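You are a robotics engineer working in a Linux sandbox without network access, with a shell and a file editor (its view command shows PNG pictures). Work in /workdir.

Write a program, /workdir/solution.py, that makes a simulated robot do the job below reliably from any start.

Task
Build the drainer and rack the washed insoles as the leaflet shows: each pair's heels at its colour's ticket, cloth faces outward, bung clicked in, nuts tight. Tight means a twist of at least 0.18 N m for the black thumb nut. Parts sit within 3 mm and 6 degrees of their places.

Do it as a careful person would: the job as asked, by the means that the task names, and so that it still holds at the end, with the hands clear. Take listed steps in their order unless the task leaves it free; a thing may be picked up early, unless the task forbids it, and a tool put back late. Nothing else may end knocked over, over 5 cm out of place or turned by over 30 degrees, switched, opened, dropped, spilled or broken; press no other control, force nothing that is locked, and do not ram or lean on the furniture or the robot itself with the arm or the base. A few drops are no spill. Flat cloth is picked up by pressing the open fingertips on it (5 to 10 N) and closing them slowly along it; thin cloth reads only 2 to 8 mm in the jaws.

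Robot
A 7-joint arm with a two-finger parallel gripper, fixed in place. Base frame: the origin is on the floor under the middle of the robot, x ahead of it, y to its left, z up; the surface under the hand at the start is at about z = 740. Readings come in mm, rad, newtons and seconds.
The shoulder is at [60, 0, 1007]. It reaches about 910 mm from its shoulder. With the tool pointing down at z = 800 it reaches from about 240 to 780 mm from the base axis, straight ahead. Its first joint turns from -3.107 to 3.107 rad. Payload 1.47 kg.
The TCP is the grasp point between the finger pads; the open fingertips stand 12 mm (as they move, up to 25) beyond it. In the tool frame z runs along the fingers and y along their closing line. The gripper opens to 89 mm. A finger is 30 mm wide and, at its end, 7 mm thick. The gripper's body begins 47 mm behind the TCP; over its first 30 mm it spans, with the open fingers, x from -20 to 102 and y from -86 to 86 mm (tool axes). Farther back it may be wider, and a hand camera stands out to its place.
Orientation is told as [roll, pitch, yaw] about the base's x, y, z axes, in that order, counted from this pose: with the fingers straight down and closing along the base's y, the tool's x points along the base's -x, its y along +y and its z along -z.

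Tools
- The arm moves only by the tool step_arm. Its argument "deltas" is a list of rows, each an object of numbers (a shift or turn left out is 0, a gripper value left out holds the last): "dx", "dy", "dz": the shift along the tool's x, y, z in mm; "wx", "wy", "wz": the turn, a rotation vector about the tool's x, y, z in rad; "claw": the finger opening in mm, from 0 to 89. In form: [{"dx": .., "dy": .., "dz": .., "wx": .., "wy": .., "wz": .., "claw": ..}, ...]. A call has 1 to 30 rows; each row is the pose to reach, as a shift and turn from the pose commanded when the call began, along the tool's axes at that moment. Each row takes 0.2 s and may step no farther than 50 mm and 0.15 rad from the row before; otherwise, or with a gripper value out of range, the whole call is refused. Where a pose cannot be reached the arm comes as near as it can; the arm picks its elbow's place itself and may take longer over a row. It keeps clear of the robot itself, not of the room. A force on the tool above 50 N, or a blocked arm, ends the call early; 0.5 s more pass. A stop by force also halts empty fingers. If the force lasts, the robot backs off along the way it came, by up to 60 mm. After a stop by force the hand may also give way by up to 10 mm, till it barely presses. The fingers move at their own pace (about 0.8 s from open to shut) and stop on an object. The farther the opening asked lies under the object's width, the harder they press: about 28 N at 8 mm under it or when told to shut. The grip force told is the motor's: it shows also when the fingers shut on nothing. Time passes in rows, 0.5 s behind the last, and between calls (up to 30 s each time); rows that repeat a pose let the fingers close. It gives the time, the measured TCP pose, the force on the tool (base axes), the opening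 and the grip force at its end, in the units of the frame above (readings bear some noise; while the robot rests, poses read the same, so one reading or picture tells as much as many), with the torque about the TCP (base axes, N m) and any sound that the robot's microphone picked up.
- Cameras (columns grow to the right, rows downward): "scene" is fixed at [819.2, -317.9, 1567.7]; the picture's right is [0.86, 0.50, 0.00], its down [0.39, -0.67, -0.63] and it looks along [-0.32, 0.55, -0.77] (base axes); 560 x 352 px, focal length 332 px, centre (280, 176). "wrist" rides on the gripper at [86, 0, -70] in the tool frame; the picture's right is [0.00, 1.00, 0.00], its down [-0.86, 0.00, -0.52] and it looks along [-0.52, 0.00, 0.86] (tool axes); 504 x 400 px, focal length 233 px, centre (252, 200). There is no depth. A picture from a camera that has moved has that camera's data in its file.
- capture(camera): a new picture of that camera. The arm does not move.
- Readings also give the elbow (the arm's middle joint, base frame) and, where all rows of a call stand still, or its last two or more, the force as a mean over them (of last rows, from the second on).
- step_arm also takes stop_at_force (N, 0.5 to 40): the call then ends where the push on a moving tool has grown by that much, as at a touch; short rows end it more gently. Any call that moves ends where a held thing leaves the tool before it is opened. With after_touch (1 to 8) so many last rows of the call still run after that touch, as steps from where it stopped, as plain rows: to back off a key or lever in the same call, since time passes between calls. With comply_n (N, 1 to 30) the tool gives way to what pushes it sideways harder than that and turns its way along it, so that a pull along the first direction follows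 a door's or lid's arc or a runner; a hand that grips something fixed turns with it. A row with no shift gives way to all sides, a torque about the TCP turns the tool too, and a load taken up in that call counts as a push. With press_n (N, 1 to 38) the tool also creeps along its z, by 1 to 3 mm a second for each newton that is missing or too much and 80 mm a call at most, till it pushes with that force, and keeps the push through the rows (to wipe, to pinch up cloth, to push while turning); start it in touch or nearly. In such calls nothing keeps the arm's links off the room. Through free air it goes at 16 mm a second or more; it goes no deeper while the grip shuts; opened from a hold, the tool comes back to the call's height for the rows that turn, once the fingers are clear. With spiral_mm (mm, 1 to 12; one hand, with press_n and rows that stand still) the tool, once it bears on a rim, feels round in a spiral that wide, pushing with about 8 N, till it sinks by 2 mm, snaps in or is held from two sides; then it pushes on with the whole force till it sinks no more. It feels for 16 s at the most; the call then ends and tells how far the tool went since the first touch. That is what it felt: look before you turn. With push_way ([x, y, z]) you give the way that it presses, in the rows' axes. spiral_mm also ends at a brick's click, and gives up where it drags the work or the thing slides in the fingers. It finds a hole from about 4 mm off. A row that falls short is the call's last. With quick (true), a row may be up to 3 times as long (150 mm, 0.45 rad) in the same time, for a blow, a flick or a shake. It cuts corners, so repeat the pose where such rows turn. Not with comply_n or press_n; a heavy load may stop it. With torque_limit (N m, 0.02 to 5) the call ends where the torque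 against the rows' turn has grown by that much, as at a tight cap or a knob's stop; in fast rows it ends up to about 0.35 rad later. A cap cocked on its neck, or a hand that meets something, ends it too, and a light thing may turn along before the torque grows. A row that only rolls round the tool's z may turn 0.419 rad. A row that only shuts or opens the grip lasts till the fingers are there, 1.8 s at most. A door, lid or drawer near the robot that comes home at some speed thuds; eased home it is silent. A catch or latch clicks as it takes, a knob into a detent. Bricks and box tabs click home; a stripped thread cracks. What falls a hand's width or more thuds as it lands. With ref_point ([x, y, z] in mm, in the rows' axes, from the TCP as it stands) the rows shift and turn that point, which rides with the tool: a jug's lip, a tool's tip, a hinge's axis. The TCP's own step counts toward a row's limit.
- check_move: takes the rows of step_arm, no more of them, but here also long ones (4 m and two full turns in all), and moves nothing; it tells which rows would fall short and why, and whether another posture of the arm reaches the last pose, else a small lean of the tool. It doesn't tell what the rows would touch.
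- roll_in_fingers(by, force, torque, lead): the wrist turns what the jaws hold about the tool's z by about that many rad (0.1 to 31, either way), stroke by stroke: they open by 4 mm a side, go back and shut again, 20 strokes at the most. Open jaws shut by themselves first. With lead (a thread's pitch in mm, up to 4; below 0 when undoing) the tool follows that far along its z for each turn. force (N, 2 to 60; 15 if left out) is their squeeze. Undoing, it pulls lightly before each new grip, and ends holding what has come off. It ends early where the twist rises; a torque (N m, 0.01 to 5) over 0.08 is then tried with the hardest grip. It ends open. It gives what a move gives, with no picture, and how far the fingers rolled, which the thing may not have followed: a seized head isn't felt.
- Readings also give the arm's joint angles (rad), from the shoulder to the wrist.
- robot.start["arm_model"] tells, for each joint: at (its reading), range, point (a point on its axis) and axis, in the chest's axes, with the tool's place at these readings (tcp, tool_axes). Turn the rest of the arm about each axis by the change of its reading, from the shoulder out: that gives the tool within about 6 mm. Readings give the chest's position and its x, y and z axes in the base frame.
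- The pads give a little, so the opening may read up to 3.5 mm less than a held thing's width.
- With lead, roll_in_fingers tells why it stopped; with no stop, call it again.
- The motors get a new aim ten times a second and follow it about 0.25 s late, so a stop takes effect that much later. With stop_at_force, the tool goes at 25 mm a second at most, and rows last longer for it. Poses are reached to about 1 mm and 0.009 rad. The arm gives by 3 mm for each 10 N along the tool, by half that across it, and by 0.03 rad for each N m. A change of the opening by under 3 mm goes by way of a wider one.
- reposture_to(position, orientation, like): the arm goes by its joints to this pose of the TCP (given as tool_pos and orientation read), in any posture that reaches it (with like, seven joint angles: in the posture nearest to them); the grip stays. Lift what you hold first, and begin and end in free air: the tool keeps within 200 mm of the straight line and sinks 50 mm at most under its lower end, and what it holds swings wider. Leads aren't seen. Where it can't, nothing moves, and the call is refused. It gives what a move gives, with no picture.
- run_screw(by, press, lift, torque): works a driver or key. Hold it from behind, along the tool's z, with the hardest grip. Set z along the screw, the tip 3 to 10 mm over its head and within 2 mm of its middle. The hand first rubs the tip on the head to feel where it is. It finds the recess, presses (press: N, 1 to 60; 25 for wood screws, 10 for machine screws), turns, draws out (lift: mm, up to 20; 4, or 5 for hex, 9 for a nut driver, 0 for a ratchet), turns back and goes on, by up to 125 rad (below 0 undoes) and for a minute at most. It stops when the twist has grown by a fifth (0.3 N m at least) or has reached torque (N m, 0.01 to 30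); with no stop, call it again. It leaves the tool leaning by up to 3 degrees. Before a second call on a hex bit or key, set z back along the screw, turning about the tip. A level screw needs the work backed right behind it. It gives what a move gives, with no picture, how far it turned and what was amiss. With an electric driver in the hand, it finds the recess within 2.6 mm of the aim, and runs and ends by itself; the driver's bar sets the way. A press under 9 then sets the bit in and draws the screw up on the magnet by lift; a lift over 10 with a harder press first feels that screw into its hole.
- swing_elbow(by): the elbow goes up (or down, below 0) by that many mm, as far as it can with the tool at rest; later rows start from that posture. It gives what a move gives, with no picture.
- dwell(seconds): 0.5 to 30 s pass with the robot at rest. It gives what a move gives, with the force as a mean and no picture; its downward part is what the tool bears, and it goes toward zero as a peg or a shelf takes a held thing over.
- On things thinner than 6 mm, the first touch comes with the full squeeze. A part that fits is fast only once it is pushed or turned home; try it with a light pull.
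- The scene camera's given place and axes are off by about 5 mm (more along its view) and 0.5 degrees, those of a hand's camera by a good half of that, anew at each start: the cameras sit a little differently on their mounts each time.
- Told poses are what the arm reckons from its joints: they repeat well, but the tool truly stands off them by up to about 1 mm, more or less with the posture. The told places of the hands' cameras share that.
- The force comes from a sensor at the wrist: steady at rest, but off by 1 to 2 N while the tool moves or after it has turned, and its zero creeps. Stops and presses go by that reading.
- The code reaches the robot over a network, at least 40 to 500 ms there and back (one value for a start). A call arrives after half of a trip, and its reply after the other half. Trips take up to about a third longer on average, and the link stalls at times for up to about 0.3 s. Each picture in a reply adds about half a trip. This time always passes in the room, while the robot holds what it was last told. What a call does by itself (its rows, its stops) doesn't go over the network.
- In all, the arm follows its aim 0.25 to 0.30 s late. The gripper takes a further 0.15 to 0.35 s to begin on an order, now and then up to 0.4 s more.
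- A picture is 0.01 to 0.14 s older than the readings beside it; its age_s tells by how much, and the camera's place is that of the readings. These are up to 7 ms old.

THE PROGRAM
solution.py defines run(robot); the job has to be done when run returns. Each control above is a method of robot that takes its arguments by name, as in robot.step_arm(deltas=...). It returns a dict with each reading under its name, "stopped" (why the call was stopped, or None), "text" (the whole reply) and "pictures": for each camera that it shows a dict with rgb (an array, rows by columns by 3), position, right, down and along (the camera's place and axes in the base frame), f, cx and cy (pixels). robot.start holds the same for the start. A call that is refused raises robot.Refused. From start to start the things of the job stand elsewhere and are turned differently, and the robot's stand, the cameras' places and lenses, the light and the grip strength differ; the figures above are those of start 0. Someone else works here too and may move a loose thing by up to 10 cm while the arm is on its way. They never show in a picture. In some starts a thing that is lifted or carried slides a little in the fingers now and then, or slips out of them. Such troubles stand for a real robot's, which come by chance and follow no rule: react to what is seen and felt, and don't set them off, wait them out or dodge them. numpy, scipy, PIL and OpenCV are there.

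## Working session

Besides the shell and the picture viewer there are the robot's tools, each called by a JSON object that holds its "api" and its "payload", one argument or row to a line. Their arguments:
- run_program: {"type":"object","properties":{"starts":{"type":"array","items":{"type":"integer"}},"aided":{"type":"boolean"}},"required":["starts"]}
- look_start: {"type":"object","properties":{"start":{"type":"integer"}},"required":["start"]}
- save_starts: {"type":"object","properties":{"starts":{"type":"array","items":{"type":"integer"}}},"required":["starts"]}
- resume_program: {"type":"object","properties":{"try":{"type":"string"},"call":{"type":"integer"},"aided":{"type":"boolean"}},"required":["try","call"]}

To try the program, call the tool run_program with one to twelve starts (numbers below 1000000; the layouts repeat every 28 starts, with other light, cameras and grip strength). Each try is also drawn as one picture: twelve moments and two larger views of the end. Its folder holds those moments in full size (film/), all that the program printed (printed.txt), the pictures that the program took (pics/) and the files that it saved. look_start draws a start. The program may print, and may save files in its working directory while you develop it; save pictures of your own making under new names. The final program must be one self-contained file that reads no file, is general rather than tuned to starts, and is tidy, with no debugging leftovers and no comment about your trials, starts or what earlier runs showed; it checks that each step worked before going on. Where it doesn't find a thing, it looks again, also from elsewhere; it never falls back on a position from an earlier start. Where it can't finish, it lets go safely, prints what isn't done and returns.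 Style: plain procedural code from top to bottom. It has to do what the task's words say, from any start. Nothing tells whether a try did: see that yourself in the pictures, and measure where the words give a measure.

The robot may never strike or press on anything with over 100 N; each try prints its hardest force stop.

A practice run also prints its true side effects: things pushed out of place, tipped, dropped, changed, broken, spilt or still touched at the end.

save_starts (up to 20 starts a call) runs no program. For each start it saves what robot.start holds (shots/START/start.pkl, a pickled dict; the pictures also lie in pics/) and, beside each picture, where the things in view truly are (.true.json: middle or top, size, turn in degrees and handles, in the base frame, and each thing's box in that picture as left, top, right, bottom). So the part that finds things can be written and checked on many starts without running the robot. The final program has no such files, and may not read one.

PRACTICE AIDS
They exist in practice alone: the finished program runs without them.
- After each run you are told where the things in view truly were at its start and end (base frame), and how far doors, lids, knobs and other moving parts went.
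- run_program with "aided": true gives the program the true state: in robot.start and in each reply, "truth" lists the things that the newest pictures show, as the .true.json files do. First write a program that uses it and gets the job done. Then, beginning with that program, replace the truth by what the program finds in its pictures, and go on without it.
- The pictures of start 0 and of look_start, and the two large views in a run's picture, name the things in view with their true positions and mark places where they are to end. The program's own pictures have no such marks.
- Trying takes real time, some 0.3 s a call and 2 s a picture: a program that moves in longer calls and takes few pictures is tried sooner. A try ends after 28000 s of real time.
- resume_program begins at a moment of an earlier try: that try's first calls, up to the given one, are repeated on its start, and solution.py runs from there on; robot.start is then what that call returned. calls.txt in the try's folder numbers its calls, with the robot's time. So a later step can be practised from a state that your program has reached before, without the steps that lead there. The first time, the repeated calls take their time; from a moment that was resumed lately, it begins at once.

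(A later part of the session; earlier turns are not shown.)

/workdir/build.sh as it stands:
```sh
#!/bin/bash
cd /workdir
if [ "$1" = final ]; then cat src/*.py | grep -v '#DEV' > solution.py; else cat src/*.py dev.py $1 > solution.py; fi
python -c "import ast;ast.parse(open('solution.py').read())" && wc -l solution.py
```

```bash
cd /workdir && cat src/g_job.py src/h_track.py dev.py
```

```text
# ---------------------------------------------------------------- the first look round

def first_of(kind):
    return next(item for item in THINGS if item['kind'] == kind)


def sweep(bearings, radius, height, pitch):
    return [look_from(tool_at((*(SHOULDER[:2] + radius * np.array([np.cos(bearing), np.sin(bearing)])),
                               STATE['table'] + height), bearing, pitch)) for bearing in bearings]


def seek(item, views):
    """Search the whole table for a thing, looking again from elsewhere where the views don't show it."""
    ahead = STATE['ahead']
    centre = SHOULDER + 400 * np.array([np.cos(ahead), np.sin(ahead), 0])
    for radius in (430, 580, None):
        score = search(item, views, centre, 760)
        dev('found', item['kind'], score, show(item['pose']), item['pose'][2, 2]) #DEV
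        if score > 0.13:
            return
        if radius:
            views += sweep(ahead + np.linspace(-1.3, 1.1, 7), radius, 290, 0.5)
    raise RuntimeError(f"no {item['kind']} was found")


def find(kind, views):
    item = model(kind)
    seek(item, views)
    THINGS.append(item)
    return item


def calibrate(pan, views):
    """Find how the camera sits on the hand, and which way the pan faces, from views with the hand turned all round."""
    bearing, close, mount, tried = bearing_of(pan['pose'][:3, 3]), [], STATE['mount'], []
    for headings, out, height in (((2.2, 0.75, -0.75, -2.2), 70, 240), ((-2.36, -0.79, 0.79, 2.36), 0, 145)):
        for heading in np.add(bearing, headings):
            close.append(look_from(pose(*pan['pose'][:3, 3], heading) @ tool_at((out, 0, height), 0)))
        fit(pan, close, (6, 4))
    for frame in (pan['pose'], pan['pose'] @ pose(yaw=np.pi)):
        pan['pose'], STATE['mount'] = frame, mount
        score = fit(pan, close + best_views(pan, views), (6, 6, 4, 2, 1.5), (30, 30, 0.1, 1e-4, 1e-4, 0.3),
                    mount_slack=(3, 3, 3, 0.006, 0.006, 0.006))
        slots, bars = (colours_at(pan, close, lattice(np.add(SLOTS, x), [SLOT_Y], [RAIL + 0.1])) for x in (0, 28))
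        tried.append((score + np.log(bars.mean() / slots.mean()), pan['pose'], STATE['mount']))
    _, frame, STATE['mount'] = max(tried, key=lambda entry: entry[0])
    pan['pose'], STATE['table'] = pose(*frame[:3, 3], yaw_of(frame)), frame[2, 3]
    dev('calibrated', [t[0] for t in tried], show(pan['pose']), STATE['mount'][:3, 3]) #DEV


def look_into(tub):
    views = [look_from(tub['pose'] @ tool_at((-60, y, 240), 0, 0.35)) for y in (150, 0, -150)]
    fit(tub, views, (3, 2))
    return views


def survey():
    """Find every thing of the job."""
    STATE['ahead'] = ahead = bearing_of(STATE['tool'][:3, 3])
    views = sweep(ahead + np.linspace(-0.9, 0.7, 5), 470, 390, 0.45)
    balance_colours(views)
    pan = find('pan', views)
    STATE['ahead'] = ahead = bearing_of(pan['pose'][:3, 3])
    views += sweep(ahead + np.array([-0.65, -0.2, 0.25]), 520, 340, 0.8)
    calibrate(pan, views)
    for kind in ('leaflet', 'tub', 'stand'):
        holder = find(kind, views)
    THINGS.extend(dict(model('post'), pose=holder['pose'] @ pose(x, 0, 10), base=holder) for x in (-30, 30))
    for kind in ('strip', 'handle', 'bung', 'block', 'comb', 'comb', 'nut', 'nut'):
        find(kind, views)
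    bung, block, tub, strip = map(first_of, ('bung', 'block', 'tub', 'strip'))
    if norm(bung['pose'][:2, 3] - block['pose'][:2, 3]) < 15:
        bung.update(pose=raised(block['pose'], 7), base=block)
    close = look_into(tub)
    for insole in sort_by_colour('insole', tub, [pose(0, y, 8) for y in range(-98, 99, 28)], list(PAIRS) * 2, close):
        score = fit(insole, close, (4, 2), IN_SLOT, insole['pose'])
        insole['cloth'] = cloth_side(insole, close)
        dev('insole', insole['colour'], score, insole['cloth'], show(insole['pose'])) #DEV
    points = np.vstack([apply(item['pose'], item['points']) for item in THINGS])
    STATE['spread'] = cv2.convexHull(np.float32(points[points[:, 2] < STATE['table'] + 5, :2]))
    centre = strip['pose'][:3, 3]
    close = [look_from(tool_at(centre + (0, 0, 240), bearing_of(centre)))]
    fit(strip, close, (3, 2))
    tickets = sort_by_colour('ticket', strip, [pose(x, 0, 4) for x in (-66, -22, 22, 66)], list(PAIRS), close)
    dev('tickets', [(t['colour'], show(t['pose'])) for t in tickets], np.sort(STATE['costs'][:, :, 0])[:, :2].ravel()) #DEV


# ---------------------------------------------------------------- keeping track of things

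def overview(point, heights=(245, 330)):
    """A view from above of what lies round a point, from the first of the heights at which the hand has room."""
    outward, obstacles = (point - SHOULDER) * (1, 1, 0), obstacles_for(STATE['held'])
    pitch = np.clip((norm(outward) - 310) / 300, 0, 0.55)
    if STATE['held'] is None and STATE['opening'] < 80:
        climb()
        set_claw(89)
    for height in heights:
        place = SHOULDER[:2] + max(norm(outward) - 70 * pitch, 240) * unit(outward[:2])
        tool = within_reach(tool_at((*place, STATE['table'] + height), bearing_of(point), pitch))
        if visit_cost(tool, 89, obstacles, 0) < strain(tool) * 2 + 0.1:
            break
    return look_from(tool if STATE['held'] is None else way_up(tool, hang_of(tool))[-1])


def confirm(item, views, slack=None):
    """Refine the pose of a thing if the views show it there, and tell how well they do."""
    before = item['pose']
    score = fit(item, views, (6, 3, 2), *((slack, before) if slack else ()))
    if score < SEEN:
        set_pose(item, before)
    return score


def shift_since(item, before):
    return norm(apply(item['pose'], item['points']) - apply(before, item['points']), axis=1).max()


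def recheck(item, views):
    """Tell whether the views show a free-standing thing, and follow it if it has been moved."""
    before = item['pose']
    score, near = confirm(item, views), item['pose']
    if score < 0.45 or item['kind'] in ('comb', 'handle', 'strip') and not on_end(item):
        if search(item, views, middle_of(item), 130) > 0.15 and agreement(item, views) > max(score + 0.02, SEEN):
            dev(' MOVED', item['kind'], score, STATE['tried'][0][2:], show(before), show(item['pose'])) #DEV
            score, near = agreement(item, views), item['pose']
    if item['kind'] not in ('leaflet', 'insole') and near[2, 2] > 0.9 and before[:3, 0] @ near[:3, 0] < 0:
        near = near @ pose(yaw=np.pi)
    set_pose(item, near)
    if shift_since(item, before) < 4:
        set_pose(item, before)
    if score < 0.45: dev(' weak', item['kind'], score) #DEV
    return score > SEEN


def locate(part):
    """Look whether a part, and what stands near it, is still in its place; find it again if not."""
    holder, views = part['base'] or part, []
    before = holder['pose']
    for spots in ([(0, 0, 0)], [(0, -130, 0), (0, 130, 0)]):
        centre = middle_of(part)
        views += [overview(apply(pose(*centre, bearing_of(centre)), spot)) for spot in spots]
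        if recheck(holder, views):
            break
    else:
        seek(holder, sweep(STATE['ahead'] + np.linspace(-1.1, 0.9, 6), 500, 290, 0.5))
        views = [overview(middle_of(part))]
        if not recheck(holder, views):
            raise RuntimeError(f"the {holder['kind']} was not found again")
    centre = middle_of(part)
    for item in others_than(holder):
        near = norm((apply(item['pose'], item['points']) - centre)[:, :2], axis=1).min()
        if item['base'] is None and item is not STATE['held'] and near < 200:
            recheck(item, views)
    if holder['kind'] in ('bung', 'post', 'ticket'):
        sides = apply(pose(*centre, bearing_of(centre)), [(0, -90, 0), (0, 90, 0), (-70, 0, 0)])
        search(holder, [overview(side, (60, 100, 150, 245, 330)) for side in sides], centre, 15)
        dev(' close', holder['pose'][2, 2], [(t[1][2, 2], *t[2:]) for t in STATE['tried'][:3]]) #DEV
    if holder['kind'] == 'tub' and shift_since(holder, before) > 1:
        views = look_into(holder)
        for insole in [item for item in THINGS if item['base'] is holder]:
            confirm(insole, views, IN_SLOT)




import pickle,re,time,traceback
np.set_printoptions(suppress=True,precision=2,linewidth=190)
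DEV=dict(log=[],looks=[],calls=0,t=0)
def show(f): return f'{f[0,3]:.1f} {f[1,3]:.1f} {f[2,3]:.1f} {np.degrees(yaw_of(f)):.2f}'
def fmt(a):
    if isinstance(a,(float,np.floating)): return f'{a:.2f}'
    if isinstance(a,(tuple,list)): return '('+' '.join(map(fmt,a))+')'
    return re.sub(r'\s+',' ',str(a)) if isinstance(a,np.ndarray) else str(a)
def dev(*a): DEV['log'].append(f"{DEV['calls']:4d} {len(DEV['looks']):3d} {DEV['t']:4.0f} "+' '.join(map(fmt,a)))
def dev_note(r):
    DEV['calls']+=1;DEV['t']=r['t']
    extra=[l for l in r['text'].split('\n') if l and not re.match(r'(t|tool_pos|orientation|ft_force|wrist_torque|gripper_width|grasp_force|joint angles|elbow|chest position|chest axes|mean force|joints allow)\b.*:',l)]
    if extra or r.get('stopped'): dev('    >',(str(r.get('stopped'))+' | '+' / '.join(l for l in extra if not r.get('stopped') or r['stopped'] not in l)).replace('the force on the tool changed by as much as was asked; the commanded pose now lies on the row\'s line, as far along as the tool got','TOUCH')[:400])
def dev_look():
    DEV['calls']+=1
    DEV['looks'].append(dict({k:STATE.get(k) for k in('tool','opening','mount','table','gain','in_hand','ahead','width','spread')},held=[t is STATE['held'] for t in THINGS],things=[{k:(v if k!='base' else ([i for i,o in enumerate(THINGS) if o is v]+[None])[0]) for k,v in t.items() if k not in('solids','edges','points','home')} for t in THINGS]))
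def dev_draw(v,things,k=2):
    im=cv2.resize(np.uint8(np.clip(v['soft'],0,255)),None,fx=k,fy=k,interpolation=cv2.INTER_CUBIC)
    for t in things:
        e=seen_edges(v,t)
        for q,c in zip(project(v,apply(t['pose'],e[0])),e[2]): cv2.circle(im,tuple(np.int32((q+.5)*k)),1,(255,0,0) if norm(c)>105 else (0,0,255),-1)
    cv2.imwrite(f"o{len(DEV['looks']):03d}.jpg",im[:,:,::-1])
_run=run
def run(robot):
    try: _run(robot)
    except Exception as e: dev('CRASH',traceback.format_exc());print('CRASH',repr(e)[:200])
    finally:
        dev('END cpu',time.process_time());open('log.txt','w').write('\n'.join(DEV['log'])+'\n');pickle.dump(DEV['looks'],open('looks.pkl','wb'))

def dev_slip(part):
    dev(' slip at',show(part['pose']));look();STATE['robot'].capture(camera='scene');set_claw(89);overview(middle_of(part));STATE['robot'].capture(camera='scene')
```

```bash
cd /workdir && cat src/i_work.py; cat t11.py; cat L; cat mkres.py
```

```text
# ---------------------------------------------------------------- taking and setting parts

def close_look(part, tool, opening):
    """A view of a part from above the pose at which the tool will grip it."""
    stands = [raised(tool, 60 if part['kind'] in HALF_SPAN else 25)]
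    if part['kind'] in ('comb', 'handle'):
        # Its place along its length is sure only where both ends show.
        stands = [within_reach(raised(tool @ pose(ahead), up)) for up in (60, 110, 170) for ahead in (0, 25, 50)]
        ends = apply(part['pose'], feet_of(part) * 1.13 + (0, 0, part['points'][:, 2].max()))
        obstacles = obstacles_for(None)
        stands = [stand for stand in stands if visit_cost(stand, opening, obstacles, 0) < np.inf
                  and all(-0.82 < y / z < 0.68 for _, y, z in apply(inv(stand @ STATE['mount']), ends))] + stands[6:7]
    return look_from(stands[0])


def reach_for(part, grip, opening):
    """Bring the open fingers round a part, after a last close look at it."""
    kind, before = part['kind'], part['pose']
    clear = apply(before, part['points'])[:, 2].max() + 6 - lowest_of(before @ grip, opening)[:4].min()
    climb()
    set_claw(opening)
    if on_end(part):
        travel(within_reach(raised(before @ grip, clear)))
    else:
        view = close_look(part, raised(before @ grip, clear), opening)
        score = confirm(part, [view], dict(insole=ACROSS_SLOT, handle=(30, 30, 1, 1e-5, 1e-5, 0.3)).get(kind))
        dev(' seen', score, (inv(before) @ part['pose'])[:3, 3]); dev_draw(view, [part]) #DEV
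        if score < SEEN:
            part['base'] = None
            raise RuntimeError('it is not where it was')
        if kind == 'comb':
            count_teeth(part, [view])
        part['pose'] = raised(part['pose'], before[2, 3] - part['pose'][2, 3])
    tool = part['pose'] @ grip
    move(raised(tool, clear))
    if feel(tool, 6) and STATE['tool'][2, 3] > tool[2, 3] + 2:
        raise RuntimeError('the fingers met something')
    settle(tool, [(0, 0, 15)], 0.6)


def seen_in_hand(part, view, guesses):
    """The pose in the tool's frame at which a view shows the held part."""
    pads, tried = pose(*apply(STATE['tool'], (0, 0, 12)), yaw_of(STATE['tool'])), []
    thought = STATE['tool'] @ STATE['in_hand']
    for guess in guesses:
        part['pose'] = pose(*pads[:3, :3] @ guess) @ thought
        score = fit(part, [view], (5, 3, 2), IN_HAND[part['kind']], pads)
        tried.append((score - 0.004 * shift_since(part, thought), inv(STATE['tool']) @ part['pose']))
    return max(tried, key=lambda entry: entry[0])[1]


def take(part, plan):
    """Pick a part up by the planned grip."""
    grip, width = leaned(plan['grip'], plan['lean'], plan['width']), plan['width']
    reach_for(part, grip, plan['opening'])
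    set_claw(0)
    dev(' gripped', STATE['opening']) #DEV
    if not 0.7 * width < STATE['opening'] < width + 2.5 + 20 * abs(plan['lean']):
        set_claw(plan['opening'])
        raise RuntimeError('the fingers did not get hold of it')
    lag = inv(part['pose'] @ grip) @ STATE['tool']
    part.update(home=(part['pose'], part['base']), base=None)
    STATE.update(held=part, width=width, first_seen=None,
                 in_hand=inv(plan['grip'] @ twist(lag[:3, 3] * (1, 0, 1), turn_of(lag) * (0, 1, 0))))
    if part['kind'] in IN_HAND and part['pose'][2, 2] > 0.9 and not plan['lean']:
        STATE['first_seen'] = seen_in_hand(part, look(), [(0, 0, 0)])
    move(raised(STATE['aim'], FREEING.get(part['kind'], 20)), 12)


def allow_for_slide(part, view):
    """Allow for how a long, thick part has slid in the fingers since they took it."""
    if STATE['first_seen'] is not None:
        seen = seen_in_hand(part, view, lattice((0, -4, 4), [0], (0, -4, -8)))
        slide = norm(apply(seen, part['points']) - apply(STATE['first_seen'], part['points']), axis=1).max()
        dev(' slide', slide, (seen - STATE['first_seen'])[:3, 3], np.degrees(turn_of(seen @ inv(STATE['first_seen']))[1])) #DEV
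        if slide > (0.8 if part['kind'] == 'comb' else 2):
            dev(' SLID') #DEV
            STATE.update(in_hand=seen @ inv(STATE['first_seen']) @ STATE['in_hand'], first_seen=seen)


def feet_of(part):
    return lattice((-1, 1), [0], [0]) * HALF_SPAN.get(part['kind'], 0)


def height_over(target):
    return (STATE['tool'] @ STATE['in_hand'])[2, 3] - target[2, 3]


def press(force, spiral):
    return follow([STATE['aim']] * 5, press_n=force, spiral_mm=spiral, push_way=(-STATE['aim'][2, :3]).tolist())


def release(part, frame, base):
    part.update(pose=frame, base=base)
    STATE['held'] = None
    set_claw(STATE['width'] + 10)
    move(within_reach(raised(STATE['aim'], 36)), 13)


def set_down(part, frame, base=None):
    tool = frame @ inv(STATE['in_hand'])
    travel(raised(tool, 60 if base else 25))
    if not feel(raised(tool, 8), 4):
        settle(raised(tool, 8), apply(STATE['in_hand'], feet_of(part)), 0.8)
        feel(raised(STATE['aim'], -14), 3)
    dev(' set down', height_over(frame)) #DEV
    release(part, frame, base)


def put_aside():
    """Let go of what is held where it is safe: an insole where it came from, all else on the bare table."""
    part = STATE['held']
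    obstacles = obstacles_for(part)
    for spot in free_spots(part, np.eye(4)) if part['kind'] != 'insole' else []:
        if visit_cost(spot @ inv(STATE['in_hand']), STATE['width'] + 10, obstacles, 25) < 2:
            set_down(part, spot)
            return
    set_down(part, *part['home'])


def rake(handle):
    """Draw a handle that lies too far off for a grip nearer, with the fingertips behind it."""
    frame, obstacles = handle['pose'], obstacles_for(handle)
    frame = frame @ pose(yaw=np.pi / 2 * np.sign(frame[:3, 1] @ (frame[:3, 3] - SHOULDER)))
    room = -max([x for x, y, _ in apply(inv(frame), obstacles) if x < 0 and abs(y) < 160], default=-999) - 40
    for along, heading, pitch in lattice(sorted(range(-120, 121, 20), key=abs), (0, -0.4, 0.4), np.arange(3, 10) / 10):
        behind = 19 + 11 * np.tan(pitch) + 14 * abs(heading)
        tool = frame @ tool_at((behind, along, 2), heading, pitch) @ pose(15, 0, -fingertip(10))
        if room > 10 and visit_cost(tool, 10, obstacles, 20) < np.inf:
            dev(' RAKE', room, along, heading, pitch) #DEV
            climb()
            set_claw(10)
            travel(raised(tool, 20))
            if not feel(tool, 4):
                feel(pose(*(-(min(room, 80) + 6) * frame[:3, 0])) @ tool, 6)
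            move(raised(STATE['aim'], 20))
            return
    raise RuntimeError('it is out of reach')


def fetch(part):
    """Bring a part that no grip can take straight to its seat to a free spot nearer by, as upright as can be."""
    kind, place, rests = part['kind'], part['pose'][:3, 3], rests_of(part)
    if part['pose'][2, 2] < -0.9:
        part['pose'] = pose(*place, bearing_of(place) + np.pi / 2) @ DOWN
    if kind == 'comb':
        # A comb on its side is stood on end, where its faces can be gripped.
        rests[1:1] = [twist((0, 0, 119), (0, np.pi / 2, 0)) @ pose(0, 0, -24, flip) for flip in (0, np.pi)]
    fallen = part['pose'][2, 2] < 0.9
    leans = sorted(0.07 * np.arange(-5, 6), key=abs)[:1 if fallen else 11 if kind == 'comb' else 7]
    grips = grips_of(part) + (fallen_grips(part) if fallen else [])
    for rest in rests if kind != 'insole' else []:
        plan = choose_grip(part, grips, free_spots(part, rest), 25 + rest[2, 3], leans)
        if plan:
            dev(' FETCH', show(plan['target']), rest[2, 2], (plan['target'] @ plan['grip'])[:3, 2]) #DEV
            take(part, plan)
            set_down(part, plan['target'])
            return
    if kind != 'handle':
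        raise RuntimeError('there is no way to grip it')
    rake(part)


def ease_on(target):
    """Lower the handle over the rods one end first, a millimetre at a time, shifting the end that meets its rod."""
    misses, height, unloaded = [0, 0], ENTRY['handle'] + 9, None
    while height > ENTRY['handle'] - 14:
        if max(misses) >= len(RINGS):
            return
        x, y = np.add(RINGS[misses[0]], (0.4 * np.sin(misses[1]), 0))
        swing = (0, 0.9, -0.9, 0.4, -0.4, 1.8, -1.8, 2.7, -2.7)[misses[1] % 9] / (2 * ROD_X)
        tool = target @ pose(x - ROD_X, y, height, swing) @ twist(turn=(0, -0.035, 0)) @ pose(ROD_X) @ inv(STATE['in_hand'])
        if unloaded is None:
            move(tool)
            note(STATE['robot'].dwell(seconds=1))
            unloaded = STATE['force'], STATE['torque']
        follow([tool])
        force, torque = STATE['force'] - unloaded[0], STATE['torque'] - unloaded[1]
        moment = (torque + np.cross(STATE['tool'][:3, 3] - apply(target, (0, 0, 26)), force) / 1000) @ target[:3, 1]
        end = int(moment < 0)
        load = 0.4 * force[2] + 0.6 * abs(moment) / (ROD_X / 1000)
        dev('  settle ease', height, force[2], moment, load) #DEV
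        if load > 0.8 and height + 10 * end > ENTRY['handle'] - 4.5:
            dev(' miss', end, height, load) #DEV
            misses[end], height = misses[end] + 1, height + 2.5
            follow([raised(tool, 2.5)])
        else:
            height -= 1
    feel(target @ pose(x - ROD_X, y, 11, swing) @ pose(ROD_X) @ inv(STATE['in_hand']), 5)
    feel(raised(STATE['aim'], -15), 5)


def peck(part, target, play):
    """Lower the held part into its seat; where it meets the rim, lift it and try again a little to the side."""
    entry, heading = ENTRY[part['kind']], pose(yaw=yaw_of(STATE['aim']))
    for x, y in sorted(RINGS, key=lambda spot: np.hypot(spot[0], 1.8 * spot[1]))[:1 if part['kind'] == 'insole' else 29]:
        above = pose(*apply(heading, (x, y, entry + 6))) @ target @ inv(STATE['in_hand'])
        if not feel(above, 4):
            settle(above, apply(STATE['in_hand'], feet_of(part)), 0.7 if part['kind'] in HALF_SPAN else 0.5)
            feel(raised(STATE['aim'], -entry - 12), 4)
        if play < height_over(target) < entry - 4:
            feel(raised(STATE['aim'], -height_over(target) - 6), 9)
        dev(' felt', height_over(target), x, y) #DEV
        if height_over(target) < play:
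            return
        move(raised(STATE['aim'], max(entry + 6 - height_over(target), 5)), 8)


def put(part, seat, spiral):
    """Feel the held part into its seat in the pan and let it go there."""
    pan, kind, entry = first_of('pan'), part['kind'], ENTRY[part['kind']]
    view = look_from(raised(pan['pose'] @ seat @ inv(STATE['in_hand']), entry + 30))
    allow_for_slide(part, view)
    score = confirm(pan, [view])
    dev(' pan', score, show(pan['pose'])); dev_draw(view, [part, pan]) #DEV
    if score < SEEN:
        locate(pan)
        raise RuntimeError('the pan is not where it was')
    target, play = pan['pose'] @ seat, PLAY[kind]
    move(raised(target @ inv(STATE['in_hand']), entry + 14))
    if kind == 'handle':
        ease_on(target)
    else:
        peck(part, target, play)
    dev(' home', height_over(target)) #DEV
    if height_over(target) > play or kind == 'bung' and 'snap' not in press(30, spiral)['text']:
        move(raised(STATE['tool'], entry + 12 - min(height_over(target), entry)), 8)
        raise RuntimeError('it did not go home')
    release(part, target, pan)


def is_seated(part, seat):
    """Look whether a part sits in its place; an insole is looked at from both sides."""
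    pan, insole = first_of('pan'), part['kind'] == 'insole'
    views = [overview(middle_of(part) + side * pan['pose'][:3, 0]) for side in ((130, -130) if insole else (0,))]
    confirm(pan, views)
    score = confirm(part, views, IN_SLOT if insole else None)
    offset = (inv(pan['pose'] @ seat) @ part['pose'])[:2, 3]
    dev(' placed', score, offset); dev_draw(views[-1], [part, pan]) #DEV
    if score < SEEN:
        part['base'] = None
        return False
    if norm(offset) > 3 or insole and abs(offset[0]) > 1.7:
        return False
    part['pose'] = part['pose'] if insole else pan['pose'] @ seat
    return True


def stroke_of(nut):
    """The least pitched grip on a nut that can swing well round its rod, and how far it swings to each side."""
    obstacles, best = obstacles_for(nut), (None, 0.0)
    down = raised(nut['pose'], min(nut['turned'] / (2 * np.pi) - THREAD, 0))
    for pitch in np.arange(7) * 0.14:
        grip, swing = grip_at(0, 2.5, 0, pitch, 7, 27), 0.0
        while swing < 1.3 and all(visit_cost(down @ pose(yaw=side * (swing + 0.2)) @ grip, 37, obstacles, 25) < np.inf
                                  for side in (-1, 1)):
            swing += 0.1
        best = max(best, (grip, swing), key=lambda entry: entry[1])
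        if swing > 0.85:
            break
    if best[1] < 0.3:
        raise RuntimeError('the hand cannot turn round the rod')
    return best


def tighten(nut):
    """Run a nut down its rod stroke by stroke, then turn it in small steps till the wrist feels it tight."""
    nut['pose'] = pose(*nut['pose'][:3, 3], bearing_of(nut['pose'][:3, 3]))
    grip, swing = stroke_of(nut)
    dev(' stroke', np.arcsin(grip[2, 0]), swing) #DEV
    reach_for(nut, grip, 37)
    trim, snug, peak = pose(*(STATE['aim'] - nut['pose'] @ grip)[:3, 3]), False, 0.0
    top, last = raised(nut['pose'], min(nut['turned'] / (2 * np.pi), THREAD)), nut['turned'] + 2 * np.pi * (THREAD + 3)
    while peak < TIGHT:
        angles = np.linspace(swing, -swing, int(2 * swing / (0.04 if snug else 0.14)) + 2)
        drops = np.minimum((nut['turned'] + swing - angles) / (2 * np.pi), THREAD)
        path = [trim @ raised(top, -drop) @ pose(yaw=angle) @ grip for angle, drop in zip(angles, drops)]
        move_round(path[0], nut['pose'][:3, 3])
        unloaded = twist_about(nut)
        set_claw(0)
        if abs(STATE['opening'] - 27) > 3:
            set_claw(37)
            raise RuntimeError('the fingers did not get hold of it')
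        if snug:
            twists = [] #DEV
            for frame in path[1:]:
                follow([frame])
                peak = max(peak, twist_about(nut) - unloaded)
                twists.append(twist_about(nut) - unloaded) #DEV
                if peak > TIGHT + 0.07:
                    break
            dev(' twists', nut['turned'], np.array(twists)) #DEV
            snug = peak > 0.1
        else:
            snug = bool(follow(path[1:], torque_limit=0.12)['stopped'])
            dev('  settle stroke', nut['turned'], snug, STATE['force'], twist_about(nut) - unloaded) #DEV
        nut['turned'] += abs(turn_of(STATE['tool'] @ inv(path[0]))[2])
        nut['pose'] = raised(top, -min(nut['turned'] / (2 * np.pi), THREAD))
        set_claw(37)
        if nut['turned'] > last:
            raise RuntimeError('it turns without getting tight')
    move(within_reach(raised(STATE['aim'], 30)), 13)
    if nut['turned'] < 2 * np.pi * (THREAD - 3):
        raise RuntimeError('it jams before it is down')


def fasten(nut):
    """Tighten a nut, trying again after whatever goes wrong; tell whether it is tight."""
    for _ in range(3):
        try:
            tighten(nut)
            return True
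        except RuntimeError as trouble:
            print(f'Trouble with tightening a nut: {trouble}.')
            dev(' TROUBLE', trouble) #DEV
    return False


def twist_about(nut):
    lever = (STATE['tool'][:3, 3] - nut['pose'][:3, 3]) / 1000
    return (STATE['torque'] + np.cross(lever, STATE['force']))[2]


def move_round(goal, centre):
    """Go to the goal on an arc round the upright through the centre."""
    turn = turn_of(STATE['aim'] @ inv(goal))[2]
    angles = np.linspace(turn, 0, int(abs(turn) / 0.14) + 2)[1:]
    if follow([pose(*centre, angle) @ pose(*-centre) @ goal for angle in angles])['stopped']:
        raise RuntimeError('the turn back was stopped')


def install(part, seat):
    """Bring a part to its seat, trying again after whatever goes wrong; tell whether it is there."""
    pan, plan, misses = first_of('pan'), None, 0
    for _ in range(8):
        try:
            if STATE['held'] is not None and (plan is None or misses >= 2):
                put_aside()
            if STATE['held'] is None:
                if part['base'] is not pan:
                    locate(part)
                targets = [pan['pose'] @ seat @ turn for turn in turns_of(part)]
                plan, misses = choose_grip(part, grips_of(part), targets, ENTRY[part['kind']] + 14), 0
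                if plan is None:
                    fetch(part)
                    continue
                plan['seat'] = inv(pan['pose']) @ plan['target']
                take(part, plan)
            misses += 1
            put(part, plan['seat'], 1 + 2 * misses)
            if is_seated(part, plan['seat']):
                return True
            print(f"The {part['colour']} {part['kind']} does not sit right yet.")
        except RuntimeError as trouble:
            print(f"Trouble with the {part['colour']} {part['kind']}: {trouble}.")
            dev(' TROUBLE', trouble) #DEV
    return False


def steps():
    """The parts with their seats in the pan's frame, in the leaflet's order."""
    def parts(kind, colour=None):
        found = [item for item in THINGS if item['kind'] == kind and colour in (None, item['colour'])]
        return sorted(found, key=lambda item: -item.get('cloth', 0))

    order = [(first_of('bung'), pose(z=9))]
    order += zip(parts('comb'), (pose(0, 60, FLOOR), pose(0, -60, FLOOR)))
    order += [(parts('ticket', colour)[0], pose(x, SLOT_Y, FLOOR + 2)) for colour, x in zip(PAIRS, SLOTS)]
    for colour, x in zip(PAIRS, SLOTS):
        order += zip(parts('insole', colour), [pose(x + side, 15.7, FLOOR + 14, np.pi / 2) for side in (-14, 14)])
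    order += zip(parts('post'), (pose(-ROD_X, 0, FLOOR), pose(ROD_X, 0, FLOOR)))
    order += [(first_of('handle'), pose(z=FLOOR + 135))]
    order += zip(parts('nut'), [pose(x, 0, FLOOR + 147 + THREAD) for x in (-ROD_X, ROD_X)])
    return order


def clear_hand():
    """Set down what is still held, open the fingers a little and raise the hand."""
    try:
        if STATE['held'] is not None:
            put_aside()
        set_claw(STATE['opening'] + 8)
        follow(way_up(STATE['aim'], 130))
    except (RuntimeError, STATE['robot'].Refused) as trouble:
        print(f'The hand could not get clear: {trouble}.')


def run(robot):
    THINGS.clear()
    STATE.update(robot=robot, arm=robot.start['arm_model'], table=740.0, gain=np.ones(3), held=None)
    note(robot.start)
    picture, camera = robot.start['pictures']['wrist'], np.eye(4)
    camera[:3] = np.c_[picture['right'], picture['down'], picture['along'], picture['position']]
    STATE.update(aim=STATE['tool'], mount=inv(STATE['tool']) @ twist(camera[:3, 3], turn_of(camera)))
    left = ['the whole job']
    try:
        survey()
        order = steps()
        left = [f"{part['colour']} {part['kind']}" for part, _ in order]
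        for part, seat in order:
            dev('STEP', part['colour'], part['kind'], show(part['pose'])) #DEV
            if not install(part, seat) or part['kind'] == 'nut' and not fasten(part):
                break
            left.pop(0)
    except (RuntimeError, robot.Refused) as trouble:
        print(f'Stopped: {trouble}.')
        dev(' STOPPED', trouble) #DEV
    clear_hand()
    print(f"Not done: {', '.join(left)}." if left else 'The drainer is built and the insoles are racked.')
exec(open('h.py').read())
def take(p,plan): print('TAKE',(p['pose']@plan['grip'])[:3,2],DEV['log'][-2:])
def set_down(p,f): p['pose']=f
v=replay('017_start9',37);state('017_start9',37);c=[t for t in THINGS if t['kind']=='comb' and t['base'] is None][0];search(c,[v],middle_of(c),130)
pan=first_of('pan')
def go(c,seat):
  for i in range(3):
    t=time.time()
    plan=choose_grip(c,grips_of(c),[pan['pose']@seat@t for t in turns_of(c)],35)
    if plan: take(c,plan);break
    try: fetch(c)
    except RuntimeError as e: print(e);break
    print(time.time()-t)
go(c,pose(0,-60,8));c['pose']=pan['pose']@pose(0,-60,8)
for k,seat in (('ticket',pose(-84,SLOT_Y,10)),('post',pose(ROD_X,0,8))):
  for yaw in (0,1,2,3,4,5):
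    p=first_of(k);p['base']=None;p['pose']=pose(570,170,740,yaw)@rests_of(p)[1];print(k,yaw);DEV['log'][:]=[];go(p,seat)
    if k=='post' and yaw>1: break
  p['pose']=pose(570,170,0)
#!/usr/bin/env python
import sys,re
t=open(f'/workdir/runs/{sys.argv[1]}/log.txt').read()
o=''
for l in t.split('\n'):
    b=l[14:].strip()
    if 'settle' in l or 'as much as was asked' in l or re.search(r'TOUCH \| *$',l) or b.startswith(('lifted','gripped')) and len(sys.argv)<5: continue
    b=re.sub(r'\[ ','[',b).replace(' ]',']').replace('-0. ','0 ').replace('the tool went since the first touch','went').replace('it sank and bears again, or is held from two sides; the commanded pose is now the measured one','SANK')
    b=re.sub(r'^pan (\S+) .*',r'pan \1',b)
    o+=('\n'+l[:14] if b.startswith(('STEP','CRASH','END')) else '; ')+b
for l in o.split('\n'):
    if len(sys.argv)<3 or re.search(sys.argv[2],l): print(l[:int(sys.argv[3]) if len(sys.argv)>3 else 1500])
"""mkres.py RUN LOOK NDONE : writes res.py that restores the state of that look and skips NDONE steps"""
import sys,pickle,base64
run,n,done=sys.argv[1],int(sys.argv[2]),int(sys.argv[3])
l=pickle.load(open(f'runs/{run}/looks.pkl','rb'))[n-1]
st=pickle.load(open('shots/0/start.pkl','rb'))
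pic={k:v for k,v in st['pictures']['wrist'].items() if k!='rgb'}
open('res.py','w').write(f'''
import base64
_L,_ARM,_PIC=pickle.loads(base64.b64decode({base64.b64encode(pickle.dumps((l,st['arm_model'],pic)))!r}))
def survey():
    THINGS[:]=[dict(model(t['kind'],t['colour']),**t) for t in _L['things']]
    for t in THINGS: t['base']=None if t['base'] is None else THINGS[t['base']]
    STATE.update({{k:_L[k] for k in('mount','table','gain','in_hand','ahead','width','spread')}})
_steps=steps
def steps():
    s=_steps()
    for p,seat in s[:{done}]: p.update(pose=first_of('pan')['pose']@seat,base=first_of('pan'))
    return s[{done}:]
_run2=run
def run(robot):
    robot.start.update(robot.dwell(seconds=0.5));robot.start.update(arm_model=_ARM,pictures=dict(wrist=_PIC))
    _run2(robot)
''')
```

```bash
cd /workdir && ./build.sh
```

```text
1562 solution.py
```

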